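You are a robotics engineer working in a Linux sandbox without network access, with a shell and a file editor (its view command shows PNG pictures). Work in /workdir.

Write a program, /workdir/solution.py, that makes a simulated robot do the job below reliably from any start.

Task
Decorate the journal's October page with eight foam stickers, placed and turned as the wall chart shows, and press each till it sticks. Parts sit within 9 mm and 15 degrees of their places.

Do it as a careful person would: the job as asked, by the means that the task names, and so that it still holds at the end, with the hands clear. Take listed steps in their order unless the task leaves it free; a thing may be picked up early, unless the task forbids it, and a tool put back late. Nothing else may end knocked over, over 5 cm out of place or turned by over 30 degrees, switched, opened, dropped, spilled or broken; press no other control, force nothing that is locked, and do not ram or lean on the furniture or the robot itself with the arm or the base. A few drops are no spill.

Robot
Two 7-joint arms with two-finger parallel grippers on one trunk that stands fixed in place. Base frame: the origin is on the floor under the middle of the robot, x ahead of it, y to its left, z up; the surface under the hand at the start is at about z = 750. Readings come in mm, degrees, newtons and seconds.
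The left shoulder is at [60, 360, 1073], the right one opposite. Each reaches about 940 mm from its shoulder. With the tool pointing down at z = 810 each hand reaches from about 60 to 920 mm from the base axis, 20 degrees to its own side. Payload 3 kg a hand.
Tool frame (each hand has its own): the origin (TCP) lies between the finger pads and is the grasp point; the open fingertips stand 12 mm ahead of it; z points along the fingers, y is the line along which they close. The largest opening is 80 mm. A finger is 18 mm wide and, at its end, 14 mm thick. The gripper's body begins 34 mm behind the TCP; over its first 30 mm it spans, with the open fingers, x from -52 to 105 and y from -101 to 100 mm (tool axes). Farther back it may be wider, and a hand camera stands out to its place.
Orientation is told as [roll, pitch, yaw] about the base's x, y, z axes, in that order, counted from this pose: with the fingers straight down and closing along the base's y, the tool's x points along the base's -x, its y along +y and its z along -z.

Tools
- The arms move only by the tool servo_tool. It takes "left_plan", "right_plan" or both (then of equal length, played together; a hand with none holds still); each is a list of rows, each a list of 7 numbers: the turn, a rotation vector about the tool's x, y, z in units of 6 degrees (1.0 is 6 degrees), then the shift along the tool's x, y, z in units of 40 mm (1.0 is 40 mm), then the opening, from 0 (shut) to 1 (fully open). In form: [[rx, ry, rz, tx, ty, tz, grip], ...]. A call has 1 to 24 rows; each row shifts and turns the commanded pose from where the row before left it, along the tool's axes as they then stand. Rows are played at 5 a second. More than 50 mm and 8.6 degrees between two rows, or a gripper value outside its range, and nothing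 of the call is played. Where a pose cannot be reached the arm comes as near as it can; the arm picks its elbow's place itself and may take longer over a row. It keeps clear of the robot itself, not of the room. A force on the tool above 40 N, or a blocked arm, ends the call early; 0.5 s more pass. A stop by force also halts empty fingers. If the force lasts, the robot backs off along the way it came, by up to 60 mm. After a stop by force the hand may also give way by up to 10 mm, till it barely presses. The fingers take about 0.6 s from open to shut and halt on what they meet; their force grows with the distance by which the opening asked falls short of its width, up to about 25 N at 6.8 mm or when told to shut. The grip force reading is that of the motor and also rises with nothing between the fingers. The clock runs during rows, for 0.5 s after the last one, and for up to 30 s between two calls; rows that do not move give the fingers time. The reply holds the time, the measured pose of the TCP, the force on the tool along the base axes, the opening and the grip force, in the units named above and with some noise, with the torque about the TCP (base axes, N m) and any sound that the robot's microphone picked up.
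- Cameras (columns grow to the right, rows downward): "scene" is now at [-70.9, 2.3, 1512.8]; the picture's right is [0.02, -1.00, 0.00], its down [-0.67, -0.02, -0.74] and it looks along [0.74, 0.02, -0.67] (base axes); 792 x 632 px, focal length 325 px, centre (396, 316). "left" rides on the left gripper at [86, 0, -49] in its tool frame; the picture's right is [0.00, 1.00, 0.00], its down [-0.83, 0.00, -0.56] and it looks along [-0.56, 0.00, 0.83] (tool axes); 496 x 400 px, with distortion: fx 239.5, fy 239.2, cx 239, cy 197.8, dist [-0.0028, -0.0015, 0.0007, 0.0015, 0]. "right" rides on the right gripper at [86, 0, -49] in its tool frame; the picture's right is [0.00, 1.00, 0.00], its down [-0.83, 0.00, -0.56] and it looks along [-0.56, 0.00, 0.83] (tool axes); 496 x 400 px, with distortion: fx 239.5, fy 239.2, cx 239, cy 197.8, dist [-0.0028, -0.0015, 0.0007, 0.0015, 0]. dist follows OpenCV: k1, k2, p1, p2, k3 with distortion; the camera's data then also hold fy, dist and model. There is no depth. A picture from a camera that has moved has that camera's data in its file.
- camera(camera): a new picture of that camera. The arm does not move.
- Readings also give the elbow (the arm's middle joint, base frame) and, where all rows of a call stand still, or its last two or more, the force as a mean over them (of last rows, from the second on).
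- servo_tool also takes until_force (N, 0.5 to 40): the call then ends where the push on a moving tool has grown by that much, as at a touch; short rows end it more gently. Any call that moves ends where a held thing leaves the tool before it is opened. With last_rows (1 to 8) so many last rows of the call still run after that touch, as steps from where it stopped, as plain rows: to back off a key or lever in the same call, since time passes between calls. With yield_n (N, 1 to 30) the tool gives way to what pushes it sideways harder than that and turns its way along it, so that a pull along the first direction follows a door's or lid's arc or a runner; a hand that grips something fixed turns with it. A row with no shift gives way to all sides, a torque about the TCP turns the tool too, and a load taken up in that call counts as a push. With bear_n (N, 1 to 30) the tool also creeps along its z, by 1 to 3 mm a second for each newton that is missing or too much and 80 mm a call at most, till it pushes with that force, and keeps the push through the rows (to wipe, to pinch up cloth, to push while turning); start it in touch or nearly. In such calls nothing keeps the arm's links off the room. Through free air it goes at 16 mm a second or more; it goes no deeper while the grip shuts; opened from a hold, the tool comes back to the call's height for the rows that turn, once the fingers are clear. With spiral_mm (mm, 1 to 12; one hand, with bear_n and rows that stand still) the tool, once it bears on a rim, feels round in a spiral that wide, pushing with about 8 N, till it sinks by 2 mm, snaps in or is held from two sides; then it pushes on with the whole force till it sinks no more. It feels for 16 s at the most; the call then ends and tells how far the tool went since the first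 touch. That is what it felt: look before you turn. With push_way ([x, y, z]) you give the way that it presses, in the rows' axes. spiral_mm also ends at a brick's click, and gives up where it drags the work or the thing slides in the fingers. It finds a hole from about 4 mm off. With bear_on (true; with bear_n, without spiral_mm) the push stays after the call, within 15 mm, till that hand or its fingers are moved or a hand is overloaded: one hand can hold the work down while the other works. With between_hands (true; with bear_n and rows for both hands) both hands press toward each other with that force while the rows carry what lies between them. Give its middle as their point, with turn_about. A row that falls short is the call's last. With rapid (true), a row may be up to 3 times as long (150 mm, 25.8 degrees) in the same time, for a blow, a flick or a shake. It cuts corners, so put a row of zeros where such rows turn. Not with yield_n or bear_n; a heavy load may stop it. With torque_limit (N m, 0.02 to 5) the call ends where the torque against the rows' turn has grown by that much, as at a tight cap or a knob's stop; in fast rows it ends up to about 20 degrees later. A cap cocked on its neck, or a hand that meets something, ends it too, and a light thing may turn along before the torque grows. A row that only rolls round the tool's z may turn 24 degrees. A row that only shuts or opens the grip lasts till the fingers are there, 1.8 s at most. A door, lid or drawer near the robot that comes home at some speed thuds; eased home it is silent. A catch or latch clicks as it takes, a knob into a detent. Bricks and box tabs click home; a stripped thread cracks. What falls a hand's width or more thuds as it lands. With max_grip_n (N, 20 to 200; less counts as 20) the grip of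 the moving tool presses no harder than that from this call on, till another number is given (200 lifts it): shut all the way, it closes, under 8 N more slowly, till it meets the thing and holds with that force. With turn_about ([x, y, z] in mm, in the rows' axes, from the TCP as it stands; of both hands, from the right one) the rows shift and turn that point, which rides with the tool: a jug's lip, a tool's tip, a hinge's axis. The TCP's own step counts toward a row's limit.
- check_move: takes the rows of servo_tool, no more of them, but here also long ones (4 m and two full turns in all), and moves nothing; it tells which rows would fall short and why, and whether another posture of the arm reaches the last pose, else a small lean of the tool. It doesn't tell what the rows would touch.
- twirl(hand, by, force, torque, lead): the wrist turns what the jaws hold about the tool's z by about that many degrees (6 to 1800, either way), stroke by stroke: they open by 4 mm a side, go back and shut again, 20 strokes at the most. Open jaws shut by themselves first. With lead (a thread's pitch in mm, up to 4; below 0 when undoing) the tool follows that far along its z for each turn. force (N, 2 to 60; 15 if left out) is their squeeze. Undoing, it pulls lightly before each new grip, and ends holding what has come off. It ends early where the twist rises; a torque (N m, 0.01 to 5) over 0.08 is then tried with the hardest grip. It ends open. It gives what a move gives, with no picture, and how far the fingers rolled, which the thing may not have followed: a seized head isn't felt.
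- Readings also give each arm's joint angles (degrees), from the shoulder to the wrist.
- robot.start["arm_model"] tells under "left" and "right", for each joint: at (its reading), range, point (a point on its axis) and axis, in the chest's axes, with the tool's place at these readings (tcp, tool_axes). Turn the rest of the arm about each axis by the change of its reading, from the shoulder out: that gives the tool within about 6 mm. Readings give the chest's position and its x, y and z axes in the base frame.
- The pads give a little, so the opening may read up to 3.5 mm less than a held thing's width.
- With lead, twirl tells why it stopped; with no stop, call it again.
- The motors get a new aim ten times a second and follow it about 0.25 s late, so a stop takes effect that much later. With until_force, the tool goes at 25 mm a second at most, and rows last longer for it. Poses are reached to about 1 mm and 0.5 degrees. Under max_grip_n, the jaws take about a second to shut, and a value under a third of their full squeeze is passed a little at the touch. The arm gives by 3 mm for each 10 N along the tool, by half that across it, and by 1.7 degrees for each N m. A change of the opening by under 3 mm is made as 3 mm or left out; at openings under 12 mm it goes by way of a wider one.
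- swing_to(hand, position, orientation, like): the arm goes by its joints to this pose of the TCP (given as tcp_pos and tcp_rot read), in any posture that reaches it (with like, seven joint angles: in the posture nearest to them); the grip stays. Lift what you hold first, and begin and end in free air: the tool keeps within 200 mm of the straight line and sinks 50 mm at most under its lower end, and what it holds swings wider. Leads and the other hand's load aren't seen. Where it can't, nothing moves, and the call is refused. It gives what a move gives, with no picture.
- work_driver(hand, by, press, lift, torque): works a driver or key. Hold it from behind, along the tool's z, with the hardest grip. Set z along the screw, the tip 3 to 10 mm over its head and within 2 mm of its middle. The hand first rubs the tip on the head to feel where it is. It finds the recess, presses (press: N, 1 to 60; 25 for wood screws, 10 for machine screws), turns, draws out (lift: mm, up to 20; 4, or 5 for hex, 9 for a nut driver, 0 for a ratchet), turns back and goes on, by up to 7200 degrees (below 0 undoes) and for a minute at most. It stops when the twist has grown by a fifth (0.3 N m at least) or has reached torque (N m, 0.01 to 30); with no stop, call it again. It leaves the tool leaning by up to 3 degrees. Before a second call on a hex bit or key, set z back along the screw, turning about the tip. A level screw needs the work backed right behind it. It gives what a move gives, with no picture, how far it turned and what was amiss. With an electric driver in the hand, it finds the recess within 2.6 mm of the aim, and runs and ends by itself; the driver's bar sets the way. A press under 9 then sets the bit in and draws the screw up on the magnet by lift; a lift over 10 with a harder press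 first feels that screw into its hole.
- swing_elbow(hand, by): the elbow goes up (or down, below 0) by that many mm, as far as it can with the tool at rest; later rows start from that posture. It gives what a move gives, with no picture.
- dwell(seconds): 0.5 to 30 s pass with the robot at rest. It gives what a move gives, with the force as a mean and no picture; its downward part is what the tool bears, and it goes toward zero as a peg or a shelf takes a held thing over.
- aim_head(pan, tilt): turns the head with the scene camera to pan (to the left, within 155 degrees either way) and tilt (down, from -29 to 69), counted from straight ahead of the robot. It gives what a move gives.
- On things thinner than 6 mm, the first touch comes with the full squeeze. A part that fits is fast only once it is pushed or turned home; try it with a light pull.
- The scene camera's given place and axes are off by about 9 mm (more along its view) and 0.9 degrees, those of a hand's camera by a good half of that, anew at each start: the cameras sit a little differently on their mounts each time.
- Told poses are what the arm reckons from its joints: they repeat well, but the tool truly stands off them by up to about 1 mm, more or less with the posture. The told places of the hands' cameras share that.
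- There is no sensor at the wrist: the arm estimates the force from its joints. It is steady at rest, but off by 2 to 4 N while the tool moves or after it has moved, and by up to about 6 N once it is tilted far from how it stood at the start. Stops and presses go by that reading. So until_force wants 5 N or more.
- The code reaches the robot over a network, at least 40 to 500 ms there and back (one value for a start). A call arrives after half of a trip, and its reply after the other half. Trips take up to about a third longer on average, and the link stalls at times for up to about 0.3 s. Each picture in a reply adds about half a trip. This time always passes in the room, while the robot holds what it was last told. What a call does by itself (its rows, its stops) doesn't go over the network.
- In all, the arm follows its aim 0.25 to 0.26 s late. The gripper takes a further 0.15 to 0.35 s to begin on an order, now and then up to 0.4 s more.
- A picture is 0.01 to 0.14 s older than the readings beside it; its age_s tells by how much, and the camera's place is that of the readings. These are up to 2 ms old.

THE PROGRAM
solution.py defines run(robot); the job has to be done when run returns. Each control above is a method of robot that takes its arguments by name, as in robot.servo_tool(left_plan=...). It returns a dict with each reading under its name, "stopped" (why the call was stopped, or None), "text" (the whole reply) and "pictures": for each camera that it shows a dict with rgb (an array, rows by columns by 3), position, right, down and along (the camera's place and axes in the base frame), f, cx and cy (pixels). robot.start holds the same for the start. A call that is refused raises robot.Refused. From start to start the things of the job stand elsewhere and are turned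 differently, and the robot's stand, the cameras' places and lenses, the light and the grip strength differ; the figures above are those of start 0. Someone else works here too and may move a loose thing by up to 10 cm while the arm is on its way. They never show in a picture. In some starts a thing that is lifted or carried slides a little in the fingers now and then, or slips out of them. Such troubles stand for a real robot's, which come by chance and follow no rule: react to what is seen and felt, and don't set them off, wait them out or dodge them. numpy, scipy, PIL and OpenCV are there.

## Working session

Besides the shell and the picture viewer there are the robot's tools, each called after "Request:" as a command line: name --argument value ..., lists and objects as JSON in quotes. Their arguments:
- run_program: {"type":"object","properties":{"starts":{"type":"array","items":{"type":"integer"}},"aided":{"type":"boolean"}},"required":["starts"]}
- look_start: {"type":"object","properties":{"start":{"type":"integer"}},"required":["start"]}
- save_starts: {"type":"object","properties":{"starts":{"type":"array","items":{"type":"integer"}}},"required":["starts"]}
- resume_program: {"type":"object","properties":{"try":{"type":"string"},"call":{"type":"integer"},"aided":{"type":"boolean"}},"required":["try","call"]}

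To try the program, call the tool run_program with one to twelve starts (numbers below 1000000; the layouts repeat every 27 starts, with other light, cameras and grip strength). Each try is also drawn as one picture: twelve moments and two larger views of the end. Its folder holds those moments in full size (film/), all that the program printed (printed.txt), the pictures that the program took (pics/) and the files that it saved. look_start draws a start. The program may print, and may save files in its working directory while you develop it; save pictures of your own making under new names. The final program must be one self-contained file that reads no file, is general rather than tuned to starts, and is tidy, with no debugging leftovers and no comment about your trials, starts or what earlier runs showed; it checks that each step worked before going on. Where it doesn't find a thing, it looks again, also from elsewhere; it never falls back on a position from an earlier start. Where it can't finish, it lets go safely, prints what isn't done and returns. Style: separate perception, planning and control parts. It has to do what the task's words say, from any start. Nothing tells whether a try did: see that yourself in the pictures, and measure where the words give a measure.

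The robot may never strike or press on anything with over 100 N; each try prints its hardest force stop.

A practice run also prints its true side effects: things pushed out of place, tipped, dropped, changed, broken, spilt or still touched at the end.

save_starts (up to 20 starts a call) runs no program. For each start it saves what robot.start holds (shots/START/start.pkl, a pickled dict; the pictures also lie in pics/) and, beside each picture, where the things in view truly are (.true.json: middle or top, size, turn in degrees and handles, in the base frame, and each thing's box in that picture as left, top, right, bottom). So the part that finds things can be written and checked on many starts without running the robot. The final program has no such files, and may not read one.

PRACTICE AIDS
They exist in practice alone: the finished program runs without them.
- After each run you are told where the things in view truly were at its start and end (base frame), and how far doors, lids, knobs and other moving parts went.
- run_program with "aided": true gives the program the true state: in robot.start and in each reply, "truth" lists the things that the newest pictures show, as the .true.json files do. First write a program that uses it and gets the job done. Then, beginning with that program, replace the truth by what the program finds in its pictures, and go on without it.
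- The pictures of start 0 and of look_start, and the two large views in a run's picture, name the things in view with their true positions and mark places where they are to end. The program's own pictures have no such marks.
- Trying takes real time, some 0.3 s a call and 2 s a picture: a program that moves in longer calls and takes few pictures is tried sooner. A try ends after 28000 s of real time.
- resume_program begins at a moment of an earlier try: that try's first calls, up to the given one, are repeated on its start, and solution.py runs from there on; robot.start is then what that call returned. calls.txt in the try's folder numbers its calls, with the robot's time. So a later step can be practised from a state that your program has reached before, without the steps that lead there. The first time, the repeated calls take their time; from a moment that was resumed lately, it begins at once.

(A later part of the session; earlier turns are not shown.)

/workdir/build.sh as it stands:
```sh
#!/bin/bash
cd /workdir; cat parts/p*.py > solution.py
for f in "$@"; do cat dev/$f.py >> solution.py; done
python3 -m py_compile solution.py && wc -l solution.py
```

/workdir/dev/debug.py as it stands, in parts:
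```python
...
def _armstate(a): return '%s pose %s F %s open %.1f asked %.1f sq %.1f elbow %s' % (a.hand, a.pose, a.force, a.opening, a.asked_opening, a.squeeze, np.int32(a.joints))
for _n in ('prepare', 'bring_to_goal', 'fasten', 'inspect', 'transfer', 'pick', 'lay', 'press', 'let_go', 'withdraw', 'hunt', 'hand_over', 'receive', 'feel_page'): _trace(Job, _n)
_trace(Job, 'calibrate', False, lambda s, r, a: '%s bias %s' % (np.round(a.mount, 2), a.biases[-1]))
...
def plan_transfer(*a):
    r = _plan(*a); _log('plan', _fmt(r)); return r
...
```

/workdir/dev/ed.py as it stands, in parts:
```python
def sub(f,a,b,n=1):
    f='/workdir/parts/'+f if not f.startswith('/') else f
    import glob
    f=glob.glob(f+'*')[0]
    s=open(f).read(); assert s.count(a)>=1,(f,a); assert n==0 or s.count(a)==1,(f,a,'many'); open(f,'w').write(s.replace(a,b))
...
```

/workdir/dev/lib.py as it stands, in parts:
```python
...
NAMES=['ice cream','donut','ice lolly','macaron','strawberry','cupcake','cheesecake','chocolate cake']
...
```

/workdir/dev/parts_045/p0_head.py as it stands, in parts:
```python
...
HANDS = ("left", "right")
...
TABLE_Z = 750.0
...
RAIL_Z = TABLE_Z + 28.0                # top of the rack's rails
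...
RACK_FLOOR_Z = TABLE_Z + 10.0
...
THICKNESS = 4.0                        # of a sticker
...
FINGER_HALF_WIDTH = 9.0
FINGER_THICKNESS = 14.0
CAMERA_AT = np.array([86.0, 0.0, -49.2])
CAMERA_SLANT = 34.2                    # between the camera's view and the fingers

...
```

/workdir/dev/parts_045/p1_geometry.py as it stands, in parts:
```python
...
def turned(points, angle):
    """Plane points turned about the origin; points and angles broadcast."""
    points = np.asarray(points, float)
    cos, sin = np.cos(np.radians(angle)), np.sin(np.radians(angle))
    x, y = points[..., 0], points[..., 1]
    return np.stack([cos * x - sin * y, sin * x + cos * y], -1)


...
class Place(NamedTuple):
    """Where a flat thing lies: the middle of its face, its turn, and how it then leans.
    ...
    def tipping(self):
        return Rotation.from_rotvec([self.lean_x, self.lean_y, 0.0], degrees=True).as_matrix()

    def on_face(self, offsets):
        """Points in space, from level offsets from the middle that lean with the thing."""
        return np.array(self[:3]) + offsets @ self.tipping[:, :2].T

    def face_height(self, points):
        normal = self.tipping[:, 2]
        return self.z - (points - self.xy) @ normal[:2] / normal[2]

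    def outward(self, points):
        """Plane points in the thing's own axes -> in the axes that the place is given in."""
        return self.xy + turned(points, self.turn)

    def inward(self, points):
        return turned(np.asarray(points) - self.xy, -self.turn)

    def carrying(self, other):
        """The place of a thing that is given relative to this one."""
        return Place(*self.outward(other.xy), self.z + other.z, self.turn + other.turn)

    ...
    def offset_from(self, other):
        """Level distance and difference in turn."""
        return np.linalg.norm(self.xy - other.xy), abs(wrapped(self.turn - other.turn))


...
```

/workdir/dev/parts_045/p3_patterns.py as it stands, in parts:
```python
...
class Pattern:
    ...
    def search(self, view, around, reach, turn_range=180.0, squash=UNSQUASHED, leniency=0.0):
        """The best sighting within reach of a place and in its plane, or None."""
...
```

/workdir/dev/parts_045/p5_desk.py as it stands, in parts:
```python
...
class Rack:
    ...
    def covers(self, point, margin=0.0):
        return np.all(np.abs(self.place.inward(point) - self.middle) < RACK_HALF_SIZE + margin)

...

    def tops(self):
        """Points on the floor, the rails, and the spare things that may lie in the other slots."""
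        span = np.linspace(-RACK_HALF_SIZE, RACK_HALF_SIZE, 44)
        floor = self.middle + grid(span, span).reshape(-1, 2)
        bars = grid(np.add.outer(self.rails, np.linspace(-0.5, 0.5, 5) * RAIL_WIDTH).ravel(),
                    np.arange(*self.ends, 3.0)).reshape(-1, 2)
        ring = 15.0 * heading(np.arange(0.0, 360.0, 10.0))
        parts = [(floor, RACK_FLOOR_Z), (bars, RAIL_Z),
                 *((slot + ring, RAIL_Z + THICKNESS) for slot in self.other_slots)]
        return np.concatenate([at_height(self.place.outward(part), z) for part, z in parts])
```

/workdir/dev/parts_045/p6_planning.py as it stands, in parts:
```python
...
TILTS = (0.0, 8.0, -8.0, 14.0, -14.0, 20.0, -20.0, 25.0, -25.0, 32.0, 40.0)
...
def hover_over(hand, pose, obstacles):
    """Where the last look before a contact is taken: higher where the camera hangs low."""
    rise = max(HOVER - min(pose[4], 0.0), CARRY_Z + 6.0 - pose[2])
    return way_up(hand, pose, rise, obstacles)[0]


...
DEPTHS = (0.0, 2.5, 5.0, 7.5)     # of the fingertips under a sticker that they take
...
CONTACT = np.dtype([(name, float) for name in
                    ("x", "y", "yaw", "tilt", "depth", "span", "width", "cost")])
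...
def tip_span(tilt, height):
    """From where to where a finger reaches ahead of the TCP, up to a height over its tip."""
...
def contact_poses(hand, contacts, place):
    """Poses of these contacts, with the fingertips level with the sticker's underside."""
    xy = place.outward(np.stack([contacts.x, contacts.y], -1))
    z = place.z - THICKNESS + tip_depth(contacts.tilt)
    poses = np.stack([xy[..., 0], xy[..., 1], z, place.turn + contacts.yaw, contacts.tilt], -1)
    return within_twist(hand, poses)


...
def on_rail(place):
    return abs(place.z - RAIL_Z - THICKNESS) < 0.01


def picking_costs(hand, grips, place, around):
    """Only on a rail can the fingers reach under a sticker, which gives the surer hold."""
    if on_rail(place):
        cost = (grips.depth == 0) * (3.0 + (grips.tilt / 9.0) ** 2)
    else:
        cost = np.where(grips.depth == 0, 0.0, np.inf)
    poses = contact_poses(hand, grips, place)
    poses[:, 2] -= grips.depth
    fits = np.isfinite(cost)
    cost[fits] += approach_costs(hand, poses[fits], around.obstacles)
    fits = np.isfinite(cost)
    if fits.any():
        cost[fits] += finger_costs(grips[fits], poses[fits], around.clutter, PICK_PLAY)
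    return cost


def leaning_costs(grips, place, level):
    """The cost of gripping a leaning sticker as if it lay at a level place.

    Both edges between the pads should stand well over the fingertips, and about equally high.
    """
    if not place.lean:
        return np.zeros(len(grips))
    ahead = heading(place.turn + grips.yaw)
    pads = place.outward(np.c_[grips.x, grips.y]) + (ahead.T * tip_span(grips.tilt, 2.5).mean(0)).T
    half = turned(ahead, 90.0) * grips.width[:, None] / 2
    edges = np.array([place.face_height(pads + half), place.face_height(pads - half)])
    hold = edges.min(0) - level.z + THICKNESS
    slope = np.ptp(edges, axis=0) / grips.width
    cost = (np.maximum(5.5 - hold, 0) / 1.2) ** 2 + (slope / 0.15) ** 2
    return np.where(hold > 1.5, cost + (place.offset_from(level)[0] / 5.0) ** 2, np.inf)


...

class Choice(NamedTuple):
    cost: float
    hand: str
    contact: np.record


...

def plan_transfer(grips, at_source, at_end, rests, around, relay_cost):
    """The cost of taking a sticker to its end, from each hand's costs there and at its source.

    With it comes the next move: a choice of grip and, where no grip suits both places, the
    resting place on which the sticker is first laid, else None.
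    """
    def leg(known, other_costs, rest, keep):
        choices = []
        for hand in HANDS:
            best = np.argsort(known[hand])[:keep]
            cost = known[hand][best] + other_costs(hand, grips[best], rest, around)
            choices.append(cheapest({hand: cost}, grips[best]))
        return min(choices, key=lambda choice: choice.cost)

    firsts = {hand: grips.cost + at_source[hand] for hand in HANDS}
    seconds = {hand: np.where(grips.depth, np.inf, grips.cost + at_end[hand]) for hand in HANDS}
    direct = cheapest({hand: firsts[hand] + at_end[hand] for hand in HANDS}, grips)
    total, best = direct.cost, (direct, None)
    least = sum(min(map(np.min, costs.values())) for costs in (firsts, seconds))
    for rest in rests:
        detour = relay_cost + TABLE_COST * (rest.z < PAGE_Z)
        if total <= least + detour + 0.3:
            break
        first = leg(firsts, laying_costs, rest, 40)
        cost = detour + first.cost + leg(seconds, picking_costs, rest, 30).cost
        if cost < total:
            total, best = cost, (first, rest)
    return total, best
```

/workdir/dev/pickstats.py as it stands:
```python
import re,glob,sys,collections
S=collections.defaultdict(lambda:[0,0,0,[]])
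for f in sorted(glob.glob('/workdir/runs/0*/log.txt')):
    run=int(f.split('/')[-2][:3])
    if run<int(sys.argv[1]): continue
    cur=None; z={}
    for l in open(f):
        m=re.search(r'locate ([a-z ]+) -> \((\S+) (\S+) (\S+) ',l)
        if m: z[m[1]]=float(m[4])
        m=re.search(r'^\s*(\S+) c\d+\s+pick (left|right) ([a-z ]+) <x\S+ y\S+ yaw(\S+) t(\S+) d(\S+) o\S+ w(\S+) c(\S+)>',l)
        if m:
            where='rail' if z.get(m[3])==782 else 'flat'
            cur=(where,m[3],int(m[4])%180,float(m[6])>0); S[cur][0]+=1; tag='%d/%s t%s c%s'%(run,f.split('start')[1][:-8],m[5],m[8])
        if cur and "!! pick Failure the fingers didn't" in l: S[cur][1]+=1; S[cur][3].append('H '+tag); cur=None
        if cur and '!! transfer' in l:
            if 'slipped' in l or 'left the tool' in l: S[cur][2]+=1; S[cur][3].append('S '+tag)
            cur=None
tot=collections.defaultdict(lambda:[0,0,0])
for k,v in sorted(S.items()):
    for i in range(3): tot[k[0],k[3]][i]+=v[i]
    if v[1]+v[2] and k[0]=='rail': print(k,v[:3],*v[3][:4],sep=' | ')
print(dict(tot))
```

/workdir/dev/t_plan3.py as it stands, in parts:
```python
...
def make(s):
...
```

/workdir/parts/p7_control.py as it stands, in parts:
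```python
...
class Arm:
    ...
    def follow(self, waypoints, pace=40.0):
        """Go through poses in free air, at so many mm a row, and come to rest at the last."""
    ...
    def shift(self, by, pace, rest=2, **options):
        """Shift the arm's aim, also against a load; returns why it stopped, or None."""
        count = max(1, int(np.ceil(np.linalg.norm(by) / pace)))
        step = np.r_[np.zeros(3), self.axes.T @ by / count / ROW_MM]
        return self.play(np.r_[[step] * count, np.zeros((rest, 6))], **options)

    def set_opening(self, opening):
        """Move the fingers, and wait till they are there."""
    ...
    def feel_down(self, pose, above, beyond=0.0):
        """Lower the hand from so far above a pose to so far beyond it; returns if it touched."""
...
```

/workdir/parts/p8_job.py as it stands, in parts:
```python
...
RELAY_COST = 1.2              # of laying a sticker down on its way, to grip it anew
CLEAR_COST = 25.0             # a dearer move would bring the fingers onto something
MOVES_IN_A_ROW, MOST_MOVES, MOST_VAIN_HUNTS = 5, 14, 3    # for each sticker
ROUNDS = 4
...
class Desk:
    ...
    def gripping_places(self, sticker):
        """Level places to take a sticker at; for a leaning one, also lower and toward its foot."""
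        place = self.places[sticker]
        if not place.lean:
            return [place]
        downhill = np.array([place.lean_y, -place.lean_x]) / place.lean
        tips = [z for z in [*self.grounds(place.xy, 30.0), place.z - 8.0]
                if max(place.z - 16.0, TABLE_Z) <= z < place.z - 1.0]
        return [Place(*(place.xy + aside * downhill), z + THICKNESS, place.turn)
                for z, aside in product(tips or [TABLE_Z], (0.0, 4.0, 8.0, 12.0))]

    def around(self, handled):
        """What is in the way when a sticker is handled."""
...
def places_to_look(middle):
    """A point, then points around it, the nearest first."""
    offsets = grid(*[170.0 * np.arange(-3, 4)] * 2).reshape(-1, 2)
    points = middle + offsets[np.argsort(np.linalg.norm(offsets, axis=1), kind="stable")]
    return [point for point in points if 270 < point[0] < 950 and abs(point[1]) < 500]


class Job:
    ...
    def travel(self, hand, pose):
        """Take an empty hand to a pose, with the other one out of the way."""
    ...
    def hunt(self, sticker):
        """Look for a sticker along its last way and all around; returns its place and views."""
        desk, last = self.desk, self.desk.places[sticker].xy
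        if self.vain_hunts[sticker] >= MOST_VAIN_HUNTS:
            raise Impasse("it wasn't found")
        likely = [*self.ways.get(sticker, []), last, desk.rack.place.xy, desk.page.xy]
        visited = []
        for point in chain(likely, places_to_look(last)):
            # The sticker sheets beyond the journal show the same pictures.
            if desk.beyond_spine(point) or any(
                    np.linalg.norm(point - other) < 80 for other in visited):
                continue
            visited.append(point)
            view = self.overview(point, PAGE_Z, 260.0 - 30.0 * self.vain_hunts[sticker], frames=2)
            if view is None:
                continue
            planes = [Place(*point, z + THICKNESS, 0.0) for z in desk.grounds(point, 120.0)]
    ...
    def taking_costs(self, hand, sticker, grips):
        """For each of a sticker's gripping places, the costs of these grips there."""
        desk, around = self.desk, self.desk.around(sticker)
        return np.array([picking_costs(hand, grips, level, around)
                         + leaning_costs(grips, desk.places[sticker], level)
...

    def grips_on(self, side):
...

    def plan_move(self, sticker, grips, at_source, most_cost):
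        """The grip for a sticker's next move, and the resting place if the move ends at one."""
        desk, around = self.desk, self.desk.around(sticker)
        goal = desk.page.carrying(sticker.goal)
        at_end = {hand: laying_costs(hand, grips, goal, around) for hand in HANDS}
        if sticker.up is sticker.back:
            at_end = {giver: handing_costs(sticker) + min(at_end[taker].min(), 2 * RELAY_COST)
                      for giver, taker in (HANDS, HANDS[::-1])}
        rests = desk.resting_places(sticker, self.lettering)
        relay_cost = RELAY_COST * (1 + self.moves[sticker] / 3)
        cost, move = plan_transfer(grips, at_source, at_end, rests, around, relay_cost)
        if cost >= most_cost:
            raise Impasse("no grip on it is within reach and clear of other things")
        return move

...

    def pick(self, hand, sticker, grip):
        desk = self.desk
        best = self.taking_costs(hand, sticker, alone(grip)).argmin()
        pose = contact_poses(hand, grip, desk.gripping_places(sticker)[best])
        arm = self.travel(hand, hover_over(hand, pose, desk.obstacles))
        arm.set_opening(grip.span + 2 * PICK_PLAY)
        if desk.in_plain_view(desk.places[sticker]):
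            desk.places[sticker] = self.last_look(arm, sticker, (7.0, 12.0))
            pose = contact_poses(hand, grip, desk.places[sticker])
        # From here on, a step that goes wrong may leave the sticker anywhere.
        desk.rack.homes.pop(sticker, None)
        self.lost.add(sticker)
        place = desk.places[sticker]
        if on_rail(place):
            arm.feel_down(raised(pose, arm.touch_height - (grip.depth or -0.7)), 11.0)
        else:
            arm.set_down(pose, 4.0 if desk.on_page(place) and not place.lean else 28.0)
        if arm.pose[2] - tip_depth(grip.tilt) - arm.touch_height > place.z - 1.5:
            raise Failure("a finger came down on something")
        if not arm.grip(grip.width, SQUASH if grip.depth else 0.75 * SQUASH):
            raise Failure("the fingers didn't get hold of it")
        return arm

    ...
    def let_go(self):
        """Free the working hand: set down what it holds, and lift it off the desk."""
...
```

```bash
cd /workdir && cat > dev/railfail.py <<'E'
import re,glob,sys
for f in sorted(glob.glob('/workdir/runs/0*/log.txt')):
    run=int(f.split('/')[-2][:3])
    if run<int(sys.argv[1]): continue
    L=open(f).read().split('\n'); z={}
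    for i,l in enumerate(L):
        m=re.search(r'locate ([a-z ]+) -> \((\S+) (\S+) (\S+) ',l)
        if m: z[m[1]]=float(m[4])
        m=re.search(r'^\s*(\S+) c\d+\s+pick (left|right) ([a-z ]+) <x\S+ y\S+ yaw(\S+) t(\S+) d(\S+) o\S+ w(\S+) c(\S+)>',l)
        if m and z.get(m[3])==782 and re.search(sys.argv[2],m[3]):
            seg=[]
            for q in L[i+1:]:
                if 'locate' in q or ' lay ' in q: break
                seg.append(q)
            s='\n'.join(seg)
            if '!! pick' not in s and len(sys.argv)<4: continue
            fd=re.search(r'feel_down \[\s*\S+\s+\S+\s+(\S+).*-> (\w+) \w+ pose \[\s*\S+\s+\S+\s+(\S+)',s)
            ll=re.search(r'last_look.*(err.*)',s)
            nx=next((re.sub(r'.*-> ','',q)[:200] for q in L[i+1:] if 'locate '+m[3] in q),'')
            tr=re.search(r'TRUE.*?(\d+\.\d)\S* \S+\)? tilt (\d+)|TRUE back.*tilt (\d+)',nx)
            print(f.split('/')[-2].replace('_start','/'),m[2][0],m[3][:6],'y%s t%s d%s w%s'%m.group(4,5,6,7),fd and 'z %s>%s %s'%(fd[1],fd[3],fd[2][0]),ll and ll[1].replace('err(hand axes)',''),' '.join(x.split()[0]+x.split()[-1] for x in re.findall(r'squeeze_to (.*)',s)),'|',nx.split(' off')[0],'back' if 'back' in nx else '')
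E
python3 dev/railfail.py 28 'chees|choc|macar|ice cr' | cut -c1-190
```

```text
028/1020 l cheese y312 t0 d0.0 w21.1 z 791.5>794.3 F  [ 0.4 -0.6] -3  | (752.1 -10.7 782.0 2.9) 
028/1020 l cheese y228 t0 d0.0 w33.7 z 791.5>790.3 F  [ 1.3 -0.6] -1  | (725.1 -21.6 761.0 -170.8) back
028/1025 r ice cr y72 t-14 d5.0 w45.5 z 787.8>788.2 F  [-2.6  2.2] -0  | (863.6 -74.2 761.7 -52.9 lean 0 18) 
028/1025 r macaro y186 t20 d0.0 w23.9 z 794.1>794.4 F  [ 0.4 -1.4] -0  | (837.2 -24.3 782.0 -2.9) 
028/1089 l macaro y276 t-20 d0.0 w44.2 z 794.>794. F  [-0.1  0.8] 1  | (809.3 -24.6 774.9 -14.5 lean 12 -40) 
028/1094 l ice cr y180 t32 d0.0 w40.4 z 794.7>794.2 F  [0.3 1.1] 0  | (854.3 15.1 782.0 -8.9) 
028/1094 l ice cr y168 t32 d0.0 w41.3 z 794.7>794.5 F  [0.  1.2] 0  | (880.0 13.3 766.1 -11.7 lean 4 37) 
029/1128 r cheese y300 t25 d0.0 w21.1 z 793.>793.3 F  [1.7 0.8] -1  | (683.4 15.7 774.5 16.3 lean 5 -57) 
030/2012 l macaro y180 t20 d2.5 w22.6 z 790.8>791.2 F  [0.1 0.8] 0  | (880.6 72.9 761.6 11.6 lean -2 19) 
033/3010 r chocol y0 t0 d0.0 w30.1 z 790.9>790.4 F  [-0.2 -0.5] -0  | (767.5 -146.0 764.0 -6.0) 
033/3011 l ice cr y180 t32 d0.0 w40.6 z 794.>793.5 F  [-0.1  0.2] 0  | (879.8 17.4 766.4 -13.3 lean 5 37) 
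033/3011 l cheese y312 t-8 d0.0 w21.5 z 792.3>791.7 F  [-0.1  0.2] -1  | (785.3 13.1 782.0 0.8) 
033/3011 l cheese y228 t8 d0.0 w33.9 z 792.3>793.1 F  [-0.3 -0.3] -0  | (795.6 4.9 764.2 -24.4 lean -11 -51) 
034/3000 r macaro y0 t-25 d2.5 w22.5 z 791.2>790.9 F  [-3.7  2.2] 1  | (874.0 -113.5 782.0 -4.7) 
034/3011 r chocol y66 t-8 d5.0 w25.0 z 787.1>787. F  [-1.6  0.3] -0  | (781.9 -45.5 782.0 22.9) 
034/3011 r chocol y48 t-8 d0.0 w24.7 z 792.8>792.5 F  [-0.9  0.6] -0  | (784.7 -41.6 782.0 23.3) 
035/4000 r cheese y132 t0 d0.0 w21.2 z 790.3>790.9 F  [-2.   0.6] -1  | (761.3 -141.5 782.0 1.9) 
035/4000 r cheese y48 t0 d0.0 w33.9 z 790.3>790.5 F  [-0.5 -0.7] -0  | (805.6 -101.4 764.0 155.5) 
035/4003 r macaro y0 t-20 d2.5 w22.6 z 789.9>789.7 F  [ 1.4 -0.7] -0  | (854.3 -67.1 782.0 2.0) 
035/4008 l cheese y312 t0 d0.0 w21.2 z 791.4>790.6 F  [ 1.7 -0.9] 0  | (747.6 -27.1 782.0 -2.7) 
035/4008 l cheese y228 t0 d0.0 w33.9 z 791.4>791.1 F  [-0.1  0.1] 0  | (775.0 1.2 764.0 -137.7) 
038/3011 r chocol y48 t-8 d0.0 w24.5 z 792.8>793.7 F  [-1.5  0.1] -0 20.0:21.8/0.1 16.8:16.8/0.1 |  
038/4000 r cheese y132 t0 d0.0 w21.1 z 790.6>790.4 F  [-1.4  0.7] -1 16.6:13.9/19.9 19.8:20.1/0.4 | (762.5 -141.6 782.0 1.0) 
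038/4002 r ice cr y60 t-20 d7.5 w49.4 z 785.9>786.3 F  [-2.1  0.5] 0 43.4:43.3/0.1 40.2:40.2/0.1 |  
038/4002 r macaro y0 t-20 d2.5 w22.4 z 790.9>790.6 F  [-2.1  0.3] -0 16.4:16.8/0.1 13.2:12.9/0.1 |  
040/4016 r cheese y132 t0 d0.0 w21.1 z 790.5>790.1 F  [-2.4 -0.6] -2 16.6:14.1/21.5 19.8:20.4/0.9 | (787.8 -80.2 782.0 10.1) 
040/4016 r cheese y48 t0 d0.0 w33.9 z 790.5>789.8 F  [ 0.2 -1.8] -1 29.4:29.6/0.0 26.2:26.6/0.1 | (784.4 -174.4 762.7 -55.4 lean 30 6) 
043/2012 r cheese y42 t-8 d0.0 w34.1 z 791.9>792.6 F None 29.6:28.8/0.0 26.2:25.8/0.0 | (794.8 25.7 774.9 -8.3 lean 1 67) 
045/2015 r cheese y126 t0 d0.0 w21.6 z 790.2>789.2 F None 17.1:25.4/17.6 28.8:28.3/0.1 | (757.2 -182.2 782.0 1.0) 
045/3011 r cheese y36 t-8 d0.0 w33.4 z 791.6>791.3 F None 28.9:29.0/0.1 25.5:25.0/0.0 | (811.0 28.2 764.0 -139.7) 
```

```bash
cd /workdir && cat >> dev/pickstats.py <<'E'
print('--- d0')
for w in ('rail','flat'):
  for n in sorted({k[1] for k in S}):
    print(w,n,' '.join('%d:%d%s%s'%(k[2],v[0],'H%d'%v[1] if v[1] else '','S%d'%v[2] if v[2] else '') for k,v in sorted(S.items()) if k[0]==w and k[1]==n and not k[3]))
E
python3 dev/pickstats.py 28 | sed -n '/--- d0/,$p'; cat > /tmp/t3.py <<'E'
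import sys; sys.argv=['x']; src=open('/workdir/dev/t_plan3.py').read().split("if __name__")[0]; exec(src)
J,d,c,yaw=make(0); D=J.desk
for j in (6,7):
  k=st[j]; G=J.grips_on(k.up)
  for o in st[:j]: D.places[o]=D.page.carrying(o.goal)
  cs=J.taking_costs('right',k,G).min(0)
  for dep in DEPTHS:
    print(NAMES[j],dep,' '.join('%d:%.1f+%.0f'%(G[i].yaw,G[i].cost,cs[i]) for i in np.nonzero((G.depth==dep)&(G.tilt==0)&(G.yaw<180))[0] if G[i].cost+cs[i]<45))
E
python3 /tmp/t3.py
```

```text
--- d0
rail cheesecake 36:1H1 42:3H1 48:6H5 120:2H1S1 126:4H1 132:74H5S4
rail chocolate cake 0:1H1 48:2H2 78:3 144:1
rail cupcake 
rail donut 48:1 66:1 114:8S2 120:5S1 132:1
rail ice cream 0:2H2 168:1H1
rail ice lolly 
rail macaron 0:9S1 6:1H1 96:1H1
rail strawberry 
flat cheesecake 0:4H1S1 6:7H2 18:1 24:1 30:2 36:3 42:2 48:20H3S1 54:2 60:2 66:1 72:2H1 120:2S1 126:2 132:23H1 138:2H1 144:1 174:2
flat chocolate cake 0:1 6:8 12:1 18:2 30:3 36:2 42:1H1 48:11 54:1 78:3 84:8H1 90:3 102:2 108:1 120:2 132:5H1 138:1H1 150:3 156:2 162:12H1S1 168:1 174:1
flat cupcake 6:1S1 12:24H1S1 18:3 36:1S1 54:1 72:7 78:1 84:1 96:1 102:9 108:23 156:1 168:4
flat donut 0:4 6:4S2 12:7 18:3S1 24:6S1 30:2 42:1 48:2H1 54:2 66:7 78:6 84:1 102:2S1 108:11 114:49H1S4 120:1 126:3H1 132:12 138:2 144:1 150:3 156:6 162:1 168:1 174:2H1
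flat ice cream 0:13H2 6:1 12:5 18:4 42:1H1 60:23H1 66:8 72:6 78:1 84:11 90:6 96:30H2S2 102:2S1 120:4S1 132:2 144:2S1 150:1H1 162:2 168:7H1 174:3S1
flat ice lolly 0:1 12:2 18:2 24:4 36:3S1 48:2 66:9 72:3 90:1 108:1 114:43S1 120:19S1 126:3 132:1S1 138:6 150:1H1 156:7H1S1 162:15H1 168:6S1 174:1
flat macaron 0:50H7S3 6:3 12:1 54:6H1 66:9 72:4H2 84:4H1 90:21 96:4 120:2 174:3
flat strawberry 0:9 6:1 12:4 18:2 24:1 30:5 36:1 72:2H1 78:1 84:21H2 90:5 96:8S1 138:1 144:1 150:4H1 156:1 162:2 168:2 174:3
cheesecake 0.0 0:7.5+3 6:11.2+3 12:15.5+3 18:14.7+3 24:11.9+3 30:7.5+3 36:4.0+3 42:1.9+3 48:1.5+3 54:3.3+3 60:6.3+3 66:10.6+3 72:18.5+3 78:21.3+3 84:22.2+3 90:20.6+3 96:18.5+3 102:14.4+3 108:11.3+3 114:6.3+3 120:2.7+3 126:0.8+3 132:0.4+3 138:3.3+3 144:13.0+3 150:15.6+3 156:15.1+3 162:12.8+3 168:10.2+3 174:8.4+3
cheesecake 2.5 48:0.6+43 54:2.4+42 60:5.4+4 66:9.7+3 72:17.6+1 96:17.6+3
cheesecake 5.0 48:0.2+43 54:2.0+42 60:5.0+4 66:9.3+3 72:17.2+1 96:17.2+3
cheesecake 7.5 48:0.3+43 54:2.1+42 60:5.1+4 66:9.4+3 72:17.3+1 96:17.3+3
chocolate cake 0.0 0:2.7+3 6:2.2+3 12:4.6+3 18:7.2+3 24:10.3+3 30:15.0+3 36:12.1+3 42:3.4+3 48:0.7+3 54:1.0+3 60:1.3+3 66:1.4+3 72:1.0+3 78:0.5+3 84:0.6+3 90:1.5+3 96:7.1+3 102:14.8+3 108:17.0+3 114:13.3+3 120:10.1+3 126:7.2+3 132:3.9+3 138:2.0+3 144:1.4+3 150:2.1+3 156:1.7+3 162:0.9+3 168:1.6+3 174:2.3+3
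chocolate cake 2.5 48:-0.2+45 54:0.1+38 60:0.4+3 66:0.5+2 66:7.0+4 72:0.1+1 78:-0.4+3 84:-0.3+4 90:0.6+42
chocolate cake 5.0 48:-0.6+45 54:-0.3+38 60:-0.0+3 66:0.1+2 66:6.6+4 72:-0.3+1 78:-0.8+3 84:-0.7+4 90:0.2+42
chocolate cake 7.5 48:-0.5+45 54:-0.2+38 60:0.1+3 66:0.2+2 66:6.7+4 72:-0.2+1 78:-0.7+3 84:-0.6+4 90:0.3+42
```

```bash
cd /workdir && for f in runs/04[1-6]*/log.txt; do grep -A2 -E "squeeze_to .*/(1[3-9]|2[0-9])\.[0-9]$" $f | grep -E "squeeze_to|grip " | sed 's/  */ /g; s/ pose.*open/ open/; s/ elbow.*//' | awk '{ $1="";$2=""; print}' | sed -E 's/: .* (!?[0-9.]+\/[0-9.]+)$/: \1/' | tr '\n' ';' | sed 's/sq [0-9.]*;/&\n/g'; done | head -40
```

```text
  squeeze_to 26.6: 23.6/28.0;  squeeze_to 27.0: 27.4/5.6;  grip 32.55 6.00 -> True right open 27.4 asked 27.0 sq 5.6;
  squeeze_to 17.1: 25.4/17.6;  squeeze_to 28.8: 28.3/0.1;  grip 21.63 4.50 -> False right open 28.3 asked 28.8 sq 0.1;
  squeeze_to 15.6: 17.5/13.8;  squeeze_to 20.9: 21.4/0.1;  grip 21.63 6.00 -> False left open 21.4 asked 20.9 sq 0.1;
  squeeze_to 28.3: 26.0/25.9;  squeeze_to 29.4: 30.0/3.7;
```

```bash
cd /workdir && cat dev/ed.py && cat > /tmp/ed1.py <<'E'
exec(open('/workdir/dev/ed.py').read())
sub('p6','''    """Only on a rail can the fingers reach under a sticker, which gives the surer hold."""
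    if on_rail(place):
        cost = (grips.depth == 0) * (3.0 + (grips.tilt / 9.0) ** 2)
''','''    """Only on a rail can the fingers reach under a sticker; else its ends may duck under them."""
    if on_rail(place):
        overhang = np.maximum(grips.width - 20.0, 0.0)
        cost = (grips.depth == 0) * (3.0 + (grips.tilt / 9.0) ** 2 + (overhang / 4.5) ** 2)
''')
sub('p6','''    pads = place.outward(np.c_[grips.x, grips.y]) + (ahead.T * tip_span(grips.tilt, 2.5).mean(0)).T
    half = turned(ahead, 90.0) * grips.width[:, None] / 2
    edges = np.array([place.face_height(pads + half), place.face_height(pads - half)])
''','''    pads = turned(np.c_[grips.x, grips.y], place.turn)
    pads += ahead * tip_span(grips.tilt, 2.5).mean(0)[:, None]
    half = turned(ahead, 90.0) * grips.width[:, None] / 2
    edges = place.on_face(np.array([pads + half, pads - half]))[..., 2]
''')
sub('p1','''    def face_height(self, points):
        normal = self.tipping[:, 2]
        return self.z - (points - self.xy) @ normal[:2] / normal[2]

''','')
sub('p8','if max(place.z - 16.0, TABLE_Z) <= z','if max(place.z - 20.0, TABLE_Z) <= z')
sub('p6','''def plan_transfer(grips, at_source, at_end, rests, around, relay_cost):
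''','''def plan_transfer(grips, at_source, at_end, rests, around, direct_cost, relay_cost):
''')
sub('p6','total, best = direct.cost, (direct, None)','total, best = direct.cost + direct_cost, (direct, None)')
sub('p8','''        relay_cost = RELAY_COST * (1 + self.moves[sticker] / 3)
        cost, move = plan_transfer(grips, at_source, at_end, rests, around, relay_cost)
''','''        cost, move = plan_transfer(grips, at_source, at_end, rests, around,
                                   ASKEW_COST if desk.places[sticker].lean else 0.0,
                                   RELAY_COST * (1 + self.moves[sticker] / 3))
''')
sub('p8','''CLEAR_COST = 25.0 ''','''ASKEW_COST = 20.0             # of not doing so with one that hangs askew in the fingers
CLEAR_COST = 25.0 ''')
sub('p8','MOVES_IN_A_ROW, MOST_MOVES, MOST_VAIN_HUNTS = 5, 14, 3 ','MOVES_IN_A_ROW, MOST_MOVES, MOST_VAIN_HUNTS = 5, 14, 4 ')
sub('p5','''    def tops(self):
''','''    def lanes(self):
        """Rows of places along the channels between the rails, clear of what lies flat there."""
        middles, z = (self.rails[1:] + self.rails[:-1]) / 2, RACK_FLOOR_Z + 3 * THICKNESS - RAIL_Z
        return [[self.place.carrying(Place(middle + aside, y, z, 0.0))
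                 for y in np.linspace(*self.ends, 15)]
                for middle, aside in product(middles, (-3.5, 3.5))]

    def tops(self):
''')
sub('p6','''class Choice(NamedTuple):
''','''def plan_sweep(lane, around):
    """A hand, and its poses on the longest stretch of a lane that its shut fingers can follow."""
    contacts = np.rec.array([(0, 0, yaw, tilt, 0, 0, 0, 0)
                             for tilt, yaw in product(TILTS[:7], (90, 270))], CONTACT)
    stretches = [(None, [])]
    for hand in HANDS:
        clear = np.array([picking_costs(hand, contacts, place, around) < 10.0 for place in lane])
        for contact, along in zip(contacts, clear.T):
            stretches += [(hand, [contact_poses(hand, contact, place) for place in lane[part]])
                          for part, in ndimage.find_objects(ndimage.label(along)[0])]
    return max(stretches, key=lambda stretch: len(stretch[1]))


class Choice(NamedTuple):
''')
sub('p8','''        likely = [*self.ways.get(sticker, []), last, desk.rack.place.xy, desk.page.xy]
        visited = []
        for point in chain(likely, places_to_look(last)):
''','''        way, visited = [*self.ways.get(sticker, []), last], []
        if self.vain_hunts[sticker] >= 2 and any(desk.rack.covers(point, 20.0) for point in way):
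            self.sweep_rack(sticker)
        for point in chain(way, [desk.rack.place.xy, desk.page.xy], places_to_look(last)):
''')
sub('p8','''    def pick(self, hand, sticker, grip):
''','''    def sweep_rack(self, sticker):
        """Draw the shut fingertips through the rack: a sticker on edge shows once it is toppled."""
        for lane in self.desk.rack.lanes():
            hand, poses = plan_sweep(lane, self.desk.around(sticker))
            if len(poses) > 1:
                arm = self.travel(hand, hover_over(hand, poses[0], self.desk.obstacles))
                arm.set_opening(0.0)
                if not arm.feel_down(poses[0], 28.0):
                    arm.shift((poses[-1] - poses[0])[:3], 5.0, until_force=8.0)
                self.let_go()

    def pick(self, hand, sticker, grip):
''')
E
python3 /tmp/ed1.py && sed -i "s/'receive', 'feel_page')/'receive', 'feel_page', 'sweep_rack')/" dev/debug.py && python3 /tmp/t2.py | cut -c1-120 && cat > /tmp/t4.py <<'E'
import sys; sys.argv=['x']; src=open('/workdir/dev/t_plan3.py').read().split("if __name__")[0]; exec(src)
for s in range(0,27,2):
  m=make(s)
  if not m: continue
  J,d,c,yaw=m; D=J.desk
  for o in st: D.places[o]=D.page.carrying(o.goal)
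  t=time.time(); R=[plan_sweep(l,D.around(st[6])) for l in D.rack.lanes()]
  print(s,c.round(),*['%s n%d y%.0f..%.0f yaw%.0f t%.0f |'%(h[0],len(p),*(D.rack.place.inward(q[:2])[1] for q in (p[0],p[-1])),p[0][3],p[0][4]) if p else 'none |' for h,p in R],'%.1fs'%(time.time()-t))
E
python3 /tmp/t4.py
```

```text
def sub(f,a,b,n=1):
    f='/workdir/parts/'+f if not f.startswith('/') else f
    import glob
    f=glob.glob(f+'*')[0]
    s=open(f).read(); assert s.count(a)>=1,(f,a); assert n==0 or s.count(a)==1,(f,a,'many'); open(f,'w').write(s.replace(a,b))
def between(f,start,end,new):
    import glob
    f=glob.glob('/workdir/parts/'+f+'*')[0]
    s=open(f).read(); i=s.index(start); j=s.index(end,i) if end else len(s); open(f,'w').write(s[:i]+new+s[j:])
Place(x=np.float64(759.276762548558), y=np.float64(-115.19613097129876), z=778.0, turn=np.float64(1.467595346411859), le
[ 27.49 -71.83]
[ 788.6 -186.3  764. ] pick min 0.0 lean min 0.1 both 0.1 [ 2.9  1.  24.   0.   0.  32.7 32.6  1.4]
[ 792.6 -185.8  764. ] pick min 0.0 lean min 0.7 both 0.7 [  2.8   1.  204.    0.    0.   32.7  32.6   1.4]
[ 796.5 -185.2  764. ] pick min 0.0 lean min 2.6 both 2.6 [ 2.9  1.  24.   0.   0.  32.7 32.6  1.4]
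[ 800.5 -184.7  764. ] pick min 0.0 lean min 5.8 both 5.8 [  2.8   1.  204.    0.    0.   32.7  32.6   1.4]
[ 788.6 -186.3  772.2] pick min 0.0 lean min 0.1 both 0.7 [ 2.9  1.  24.   0.   0.  32.7 32.6  1.4]
[ 792.6 -185.8  772.2] pick min 0.0 lean min 0.7 both 1.2 [  2.8   1.  204.    0.    0.   32.7  32.6   1.4]
[ 796.5 -185.2  772.2] pick min 0.0 lean min 2.6 both 3.1 [ 2.9  1.  24.   0.   0.  32.7 32.6  1.4]
[ 800.5 -184.7  772.2] pick min 0.0 lean min 5.8 both 6.3 [ 2.9  1.  24.   0.   0.  32.7 32.6  1.4]
[16.98 60.58]
[774.7 -54.2 764. ] pick min 45.9 lean min 0.0 both 45.9 [ 2.9  1.  24.   0.   0.  32.7 32.6  1.4]
[778.7 -54.  764. ] pick min 1.7 lean min 0.7 both 2.4 [ 2.9  1.  24.   0.   0.  32.7 32.6  1.4]
[782.7 -53.8 764. ] pick min 0.5 lean min 2.6 both 3.7 [ 2.9  1.  24.   0.   0.  32.7 32.6  1.4]
[786.7 -53.7 764. ] pick min 0.0 lean min 5.8 both 6.5 [ 4.2  1.6 18.  -8.   0.  32.6 32.6  2. ]
[774.7 -54.2 772.4] pick min 45.9 lean min 0.0 both 46.4 [ 2.9  1.  24.   0.   0.  32.7 32.6  1.4]
[778.7 -54.  772.4] pick min 1.7 lean min 0.7 both 2.8 [ 2.9  1.  24.   0.   0.  32.7 32.6  1.4]
[782.7 -53.8 772.4] pick min 0.0 lean min 2.6 both 4.0 [ 2.9  1.  24.   0.   0.  32.7 32.6  1.4]
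[786.7 -53.7 772.4] pick min 0.0 lean min 5.8 both 7.7 [ 2.9  1.  24.   0.   0.  32.7 32.6  1.4]
[17.36 59.87]
[775.1 -54.9 764. ] pick min 42.4 lean min 0.0 both 42.4 [ 2.9  1.  24.   0.   0.  32.7 32.6  1.4]
[779.1 -54.7 764. ] pick min 1.1 lean min 0.7 both 1.8 [ 2.9  1.  24.   0.   0.  32.7 32.6  1.4]
[783.1 -54.6 764. ] pick min 0.1 lean min 2.6 both 3.3 [ 2.9  1.  24.   0.   0.  32.7 32.6  1.4]
[787.1 -54.4 764. ] pick min 0.0 lean min 5.8 both 6.4 [ 4.2  1.6 18.  -8.   0.  32.6 32.6  2. ]
[775.1 -54.9 771.5] pick min 42.3 lean min 0.0 both 42.6 [ 2.9  1.  24.   0.   0.  32.7 32.6  1.4]
[779.1 -54.7 771.5] pick min 1.0 lean min 0.7 both 2.0 [ 2.9  1.  24.   0.   0.  32.7 32.6  1.4]
[783.1 -54.6 771.5] pick min 0.0 lean min 2.6 both 3.9 [ 2.9  1.  24.   0.   0.  32.7 32.6  1.4]
[787.1 -54.4 771.5] pick min 0.0 lean min 5.8 both 7.6 [ 2.9  1.  24.   0.   0.  32.7 32.6  1.4]
0 [781. -86.] r n15 y-93..79 yaw81 t0 | r n15 y-93..79 yaw81 t-8 | r n12 y-93..42 yaw81 t-20 | r n7 y-44..30 yaw81 t-20 | 0.2s
2 [ 764. -175.] r n15 y-93..79 yaw89 t0 | r n15 y-93..79 yaw89 t0 | r n15 y-93..79 yaw89 t0 | r n11 y-44..79 yaw89 t0 | 0.2s
4 [ 760. -140.] r n15 y-93..79 yaw94 t0 | r n15 y-93..79 yaw94 t0 | r n15 y-93..79 yaw94 t0 | r n11 y-44..79 yaw94 t0 | 0.2s
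6 [784. -74.] r n15 y-93..79 yaw97 t0 | r n15 y-93..79 yaw97 t0 | r n7 y-93..-19 yaw-83 t20 | r n1 y-93..-93 yaw-83 t14 | 0.2s
8 [745. -52.] r n15 y-93..79 yaw87 t0 | r n15 y-93..79 yaw87 t0 | r n15 y-93..79 yaw87 t-20 | r n10 y-44..67 yaw87 t-20 | 0.2s
10 [760.  16.] r n13 y-93..54 yaw84 t-8 | r n13 y-93..54 yaw84 t-8 | r n8 y-93..-7 yaw84 t-20 | l n5 y5..54 yaw-96 t-20 | 0.2s
12 [749. -26.] r n15 y-93..79 yaw87 t0 | r n15 y-93..79 yaw87 t0 | r n13 y-93..54 yaw87 t-20 | r n8 y-44..42 yaw87 t-20 | 0.2s
14 [783.  13.] r n12 y-93..42 yaw91 t-8 | r n12 y-93..42 yaw91 t-14 | l n4 y42..79 yaw-89 t-14 | l n2 y67..79 yaw-89 t-14 | 0.2s
16 [753. -39.] r n15 y-93..79 yaw87 t0 | r n15 y-93..79 yaw87 t0 | r n13 y-93..54 yaw87 t-20 | r n8 y-44..42 yaw87 t-20 | 0.2s
18 [797. -87.] r n15 y-93..79 yaw94 t0 | r n15 y-93..79 yaw94 t0 | r n4 y-93..-56 yaw-86 t20 | none | 0.2s
20 [785. -80.] r n15 y-93..79 yaw104 t0 | r n15 y-93..79 yaw104 t0 | l n2 y67..79 yaw-76 t-14 | l n1 y79..79 yaw-76 t-14 | 0.2s
22 [ 765. -122.] r n15 y-93..79 yaw91 t0 | r n15 y-93..79 yaw91 t0 | r n15 y-93..79 yaw91 t-8 | r n11 y-44..79 yaw91 t-14 | 0.2s
24 [ 812. -182.] r n15 y-93..79 yaw92 t0 | r n15 y-93..79 yaw92 t0 | r n7 y-93..-19 yaw-88 t20 | none | 0.2s
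26 [769. -79.] r n15 y-93..79 yaw88 t0 | r n15 y-93..79 yaw88 t0 | r n13 y-93..54 yaw88 t-20 | r n8 y-44..42 yaw88 t-20 | 0.2s
```

```bash
cd /workdir && cat > /tmp/ed2.py <<'E'
exec(open('/workdir/dev/ed.py').read())
sub('p6','''    contacts = np.rec.array([(0, 0, yaw, tilt, 0, 0, 0, 0)
                             for tilt, yaw in product(TILTS[:7], (90, 270))], CONTACT)
''','''    contacts = np.rec.array([(0, 0, yaw, tilt, 0, 0, 0, 0)
                             for yaw, tilt in product((90, 270, 0, 180), TILTS)], CONTACT)
''')
sub('p6','''    return np.where(hold > 1.5, cost + (place.offset_from(level)[0] / 5.0) ** 2, np.inf)''',
'''    on_pads = (hold > 1.5) & (hold < PAD_HEIGHT - 2.0)
    return np.where(on_pads, cost + (place.offset_from(level)[0] / 5.0) ** 2, np.inf)''')
sub('p0','FINGER_THICKNESS = 14.0\n','FINGER_THICKNESS = 14.0\nPAD_HEIGHT = 22.0\n')
sub('p8','if max(place.z - 20.0, TABLE_Z) <= z','if max(place.z - PAD_HEIGHT, TABLE_Z) <= z')
E
python3 /tmp/ed2.py; python3 /tmp/t4.py | cut -c1-150; grep -n "dropped on purpose" runs/046_start2020/log.txt | head -1; awk '$2>=85 && $2<=112' runs/046_start2020/calls.txt | head -30; head -3 runs/046_start2020/calls.txt
```

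```text
0 [781. -86.] r n15 y-93..79 yaw81 t0 | r n15 y-93..79 yaw81 t-8 | r n15 y-93..79 yaw-9 t-20 | r n15 y-93..79 yaw-9 t-25 | 0.3s
2 [ 764. -175.] r n15 y-93..79 yaw89 t0 | r n15 y-93..79 yaw89 t0 | r n15 y-93..79 yaw89 t0 | r n15 y-93..79 yaw-1 t0 | 0.4s
4 [ 760. -140.] r n15 y-93..79 yaw94 t0 | r n15 y-93..79 yaw94 t0 | r n15 y-93..79 yaw94 t0 | r n15 y-93..79 yaw4 t0 | 0.4s
6 [784. -74.] r n15 y-93..79 yaw97 t0 | r n15 y-93..79 yaw97 t0 | r n13 y-93..54 yaw7 t-14 | r n14 y-93..67 yaw7 t-14 | 0.3s
8 [745. -52.] r n15 y-93..79 yaw87 t0 | r n15 y-93..79 yaw87 t0 | r n15 y-93..79 yaw87 t-20 | r n15 y-93..79 yaw-3 t-14 | 0.4s
10 [760.  16.] r n13 y-93..54 yaw84 t-8 | r n13 y-93..54 yaw84 t-8 | l n13 y-93..54 yaw-6 t-20 | l n12 y-93..42 yaw-6 t-20 | 0.3s
12 [749. -26.] r n15 y-93..79 yaw87 t0 | r n15 y-93..79 yaw87 t0 | r n13 y-93..54 yaw87 t-20 | r n13 y-93..54 yaw-3 t-14 | 0.4s
14 [783.  13.] r n12 y-93..42 yaw91 t-8 | r n12 y-93..42 yaw91 t-14 | r n12 y-93..42 yaw181 t32 | r n12 y-93..42 yaw181 t32 | 0.3s
16 [753. -39.] r n15 y-93..79 yaw87 t0 | r n15 y-93..79 yaw87 t0 | r n14 y-93..67 yaw-3 t-14 | r n14 y-93..67 yaw-3 t-14 | 0.4s
18 [797. -87.] r n15 y-93..79 yaw94 t0 | r n15 y-93..79 yaw94 t0 | r n15 y-93..79 yaw4 t-20 | r n15 y-93..79 yaw4 t-20 | 0.3s
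20 [785. -80.] r n15 y-93..79 yaw104 t0 | r n15 y-93..79 yaw104 t0 | r n12 y-93..42 yaw14 t-8 | r n12 y-93..42 yaw14 t-14 | 0.3s
22 [ 765. -122.] r n15 y-93..79 yaw91 t0 | r n15 y-93..79 yaw91 t0 | r n15 y-93..79 yaw91 t-8 | r n15 y-93..79 yaw1 t-8 | 0.3s
24 [ 812. -182.] r n15 y-93..79 yaw92 t0 | r n15 y-93..79 yaw92 t0 | r n14 y-93..67 yaw2 t-8 | r n14 y-93..67 yaw2 t-14 | 0.3s
26 [769. -79.] r n15 y-93..79 yaw88 t0 | r n15 y-93..79 yaw88 t0 | r n15 y-93..79 yaw-2 t-14 | r n15 y-93..79 yaw-2 t-20 | 0.3s
19: 113.1 c64        !! transfer Failure dropped on purpose
51 90.4 s servo_tool
52 92.8 s servo_tool
53 95.3 s servo_tool
54 95.4 s camera
55 97.1 s servo_tool
56 100.2 s servo_tool
57 102.8 s servo_tool
58 104.9 s servo_tool
59 105.9 s servo_tool
60 107.0 s servo_tool
61 108.6 s servo_tool
62 110.7 s servo_tool
1 3.4 s servo_tool
2 5.8 s servo_tool
3 9.1 s servo_tool
```

```bash
cd /workdir && sed -n 62,67p runs/046_start2020/calls.txt; ./build.sh debug; rm -rf dev/parts_047; cp -r parts dev/parts_047
```

```text
62 110.7 s servo_tool
63 113.1 s servo_tool
64 113.2 s camera
65 115.5 s servo_tool
66 116.7 s servo_tool
67 119.2 s servo_tool
2433 solution.py
```

Request:
resume_program --try "046_start2020" --call 64 --aided true

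```text
start 2020: the program ran to its end; ended at 2161 s after 1150 calls; force stops 0; side effects: none; picture: runs/047_start2020/film.png
truly, at the start (base frame, mm): foam ice cream sticker middle [833.0, -121.0, 780.0], turned -89.0 degrees; foam donut sticker middle [703.0, -68.0, 780.0], turned -89.0 degrees; foam ice lolly sticker middle [763.0, -67.0, 780.0], turned -89.0 degrees; foam macaron sticker middle [831.0, -65.0, 780.0], turned -89.0 degrees; foam cupcake sticker middle [706.0, -180.0, 780.0], turned -89.0 degrees; foam cheesecake sticker middle [764.0, -123.0, 780.0], turned -89.0 degrees; foam chocolate cake sticker middle [766.0, -179.0, 780.0], turned -89.0 degrees; foam strawberry sticker middle [704.0, -124.0, 780.0], turned -89.0 degrees; magenta gel pen cap middle [658.0, 53.0, 885.0], turned 67.0 degrees; pink highlighter cap middle [675.0, 85.0, 866.0], turned 77.0 degrees; grey fineliner cap middle [704.0, 97.0, 879.0], turned 170.0 degrees; black fineliner cap middle [669.0, 29.0, 879.0], turned 64.0 degrees; thermal printer power switch middle [625.0, -349.0, 805.0], slid to 0.0 (shut 0.0, open 10.0); thermal printer design dial middle [629.0, -302.0, 807.0], turned to -0.0 degrees (shut -45.0, open 45.0); blue fineliner cap middle [693.0, 18.0, 879.0], turned 82.0 degrees; print key middle [627.0, -330.0, 802.0], slid to -0.0 (shut 0.0, open 2.0)
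truly, at the end (base frame, mm): foam ice cream sticker middle [680.0, 219.0, 759.0], turned -80.0 degrees; foam donut sticker middle [691.0, 173.0, 759.0], turned -91.0 degrees; foam ice lolly sticker middle [682.0, 132.0, 759.0], turned -114.0 degrees; foam macaron sticker middle [616.0, 130.0, 759.0], turned -93.0 degrees; foam cupcake sticker middle [530.0, 226.0, 759.0], turned -71.0 degrees; foam cheesecake sticker middle [526.0, 180.0, 759.0], turned -87.0 degrees; foam chocolate cake sticker middle [533.0, 134.0, 759.0], turned -111.0 degrees; foam strawberry sticker middle [576.0, 229.0, 759.0], turned -86.0 degrees; washi tape roll middle [535.0, 568.0, 757.0], turned -20.0 degrees; cupcake sticker middle [558.0, 498.0, 762.0], turned -94.0 degrees; donut sticker middle [606.0, 491.0, 759.0], turned -94.0 degrees; cheesecake sticker middle [557.0, 468.0, 762.0], turned -94.0 degrees; star sticker sheet middle [600.0, 640.0, 750.0], turned -97.0 degrees; sticker sheet fold middle [572.0, 463.0, 761.0], turned to 0.0 degrees (shut 0.0, open 70.0); sticker pack end flap middle [535.0, 466.0, 764.0], turned to -0.0 degrees (shut 0.0, open 178.0); sticker sheet fold middle [541.0, 465.0, 762.0], turned to -0.0 degrees (shut 0.0, open 70.0)
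truly, parts that move: thermal printer power switch slides from 0 (shut) to 10 (open) mm: 0 at the start, 0 to 0 on the way, 0 at the end; thermal printer design dial turns from -45 (shut) to 45 (open) degrees: -0 at the start, -0 to -0 on the way, -0 at the end; print key slides from 0 (shut) to 2 (open) mm: -0 at the start, -0 to -0 on the way, -0 at the end; thermal printer lid turns from 0 (shut) to 105 (open) degrees: -0 at the start, -0 to -0 on the way, -0 at the end; sticker pack end flap turns from 0 (shut) to 178 (open) degrees: -0 at the start, -0 to -0 on the way, -0 at the end; sticker sheet fold turns from 0 (shut) to 70 (open) degrees: 0 at the start, 0 to 0 on the way, 0 at the end; october page turns from 0 (shut) to 178 (open) degrees: -0 at the start, -0 to -0 on the way, -0 at the end; tracker page turns from 0 (shut) to 124 (open) degrees: -0.3 at the start, -1.2 to -0.3 on the way, -1.2 at the end
Done: the sticker for 28 mm from the page's left and 30 mm from its top, off by 0.9 mm and 0 degrees.
Done: the sticker for 76 mm from the page's left and 24 mm from its top, off by 2.1 mm and 1 degrees.
Done: the sticker for 120 mm from the page's left and 33 mm from its top, off by 1.4 mm and 4 degrees.
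Done: the sticker for 119 mm from the page's left and 99 mm from its top, off by 1.6 mm and 3 degrees.
Done: the sticker for 19 mm from the page's left and 136 mm from its top, off by 2.4 mm and 4 degrees.
Done: the sticker for 23 mm from the page's left and 183 mm from its top, off by 0.4 mm and 2 degrees.
Done: the sticker for 68 mm from the page's left and 185 mm from its top, off by 1.3 mm and 1 degrees.
Done: the sticker for 117 mm from the page's left and 180 mm from its top, off by 0.4 mm and 0 degrees.
```

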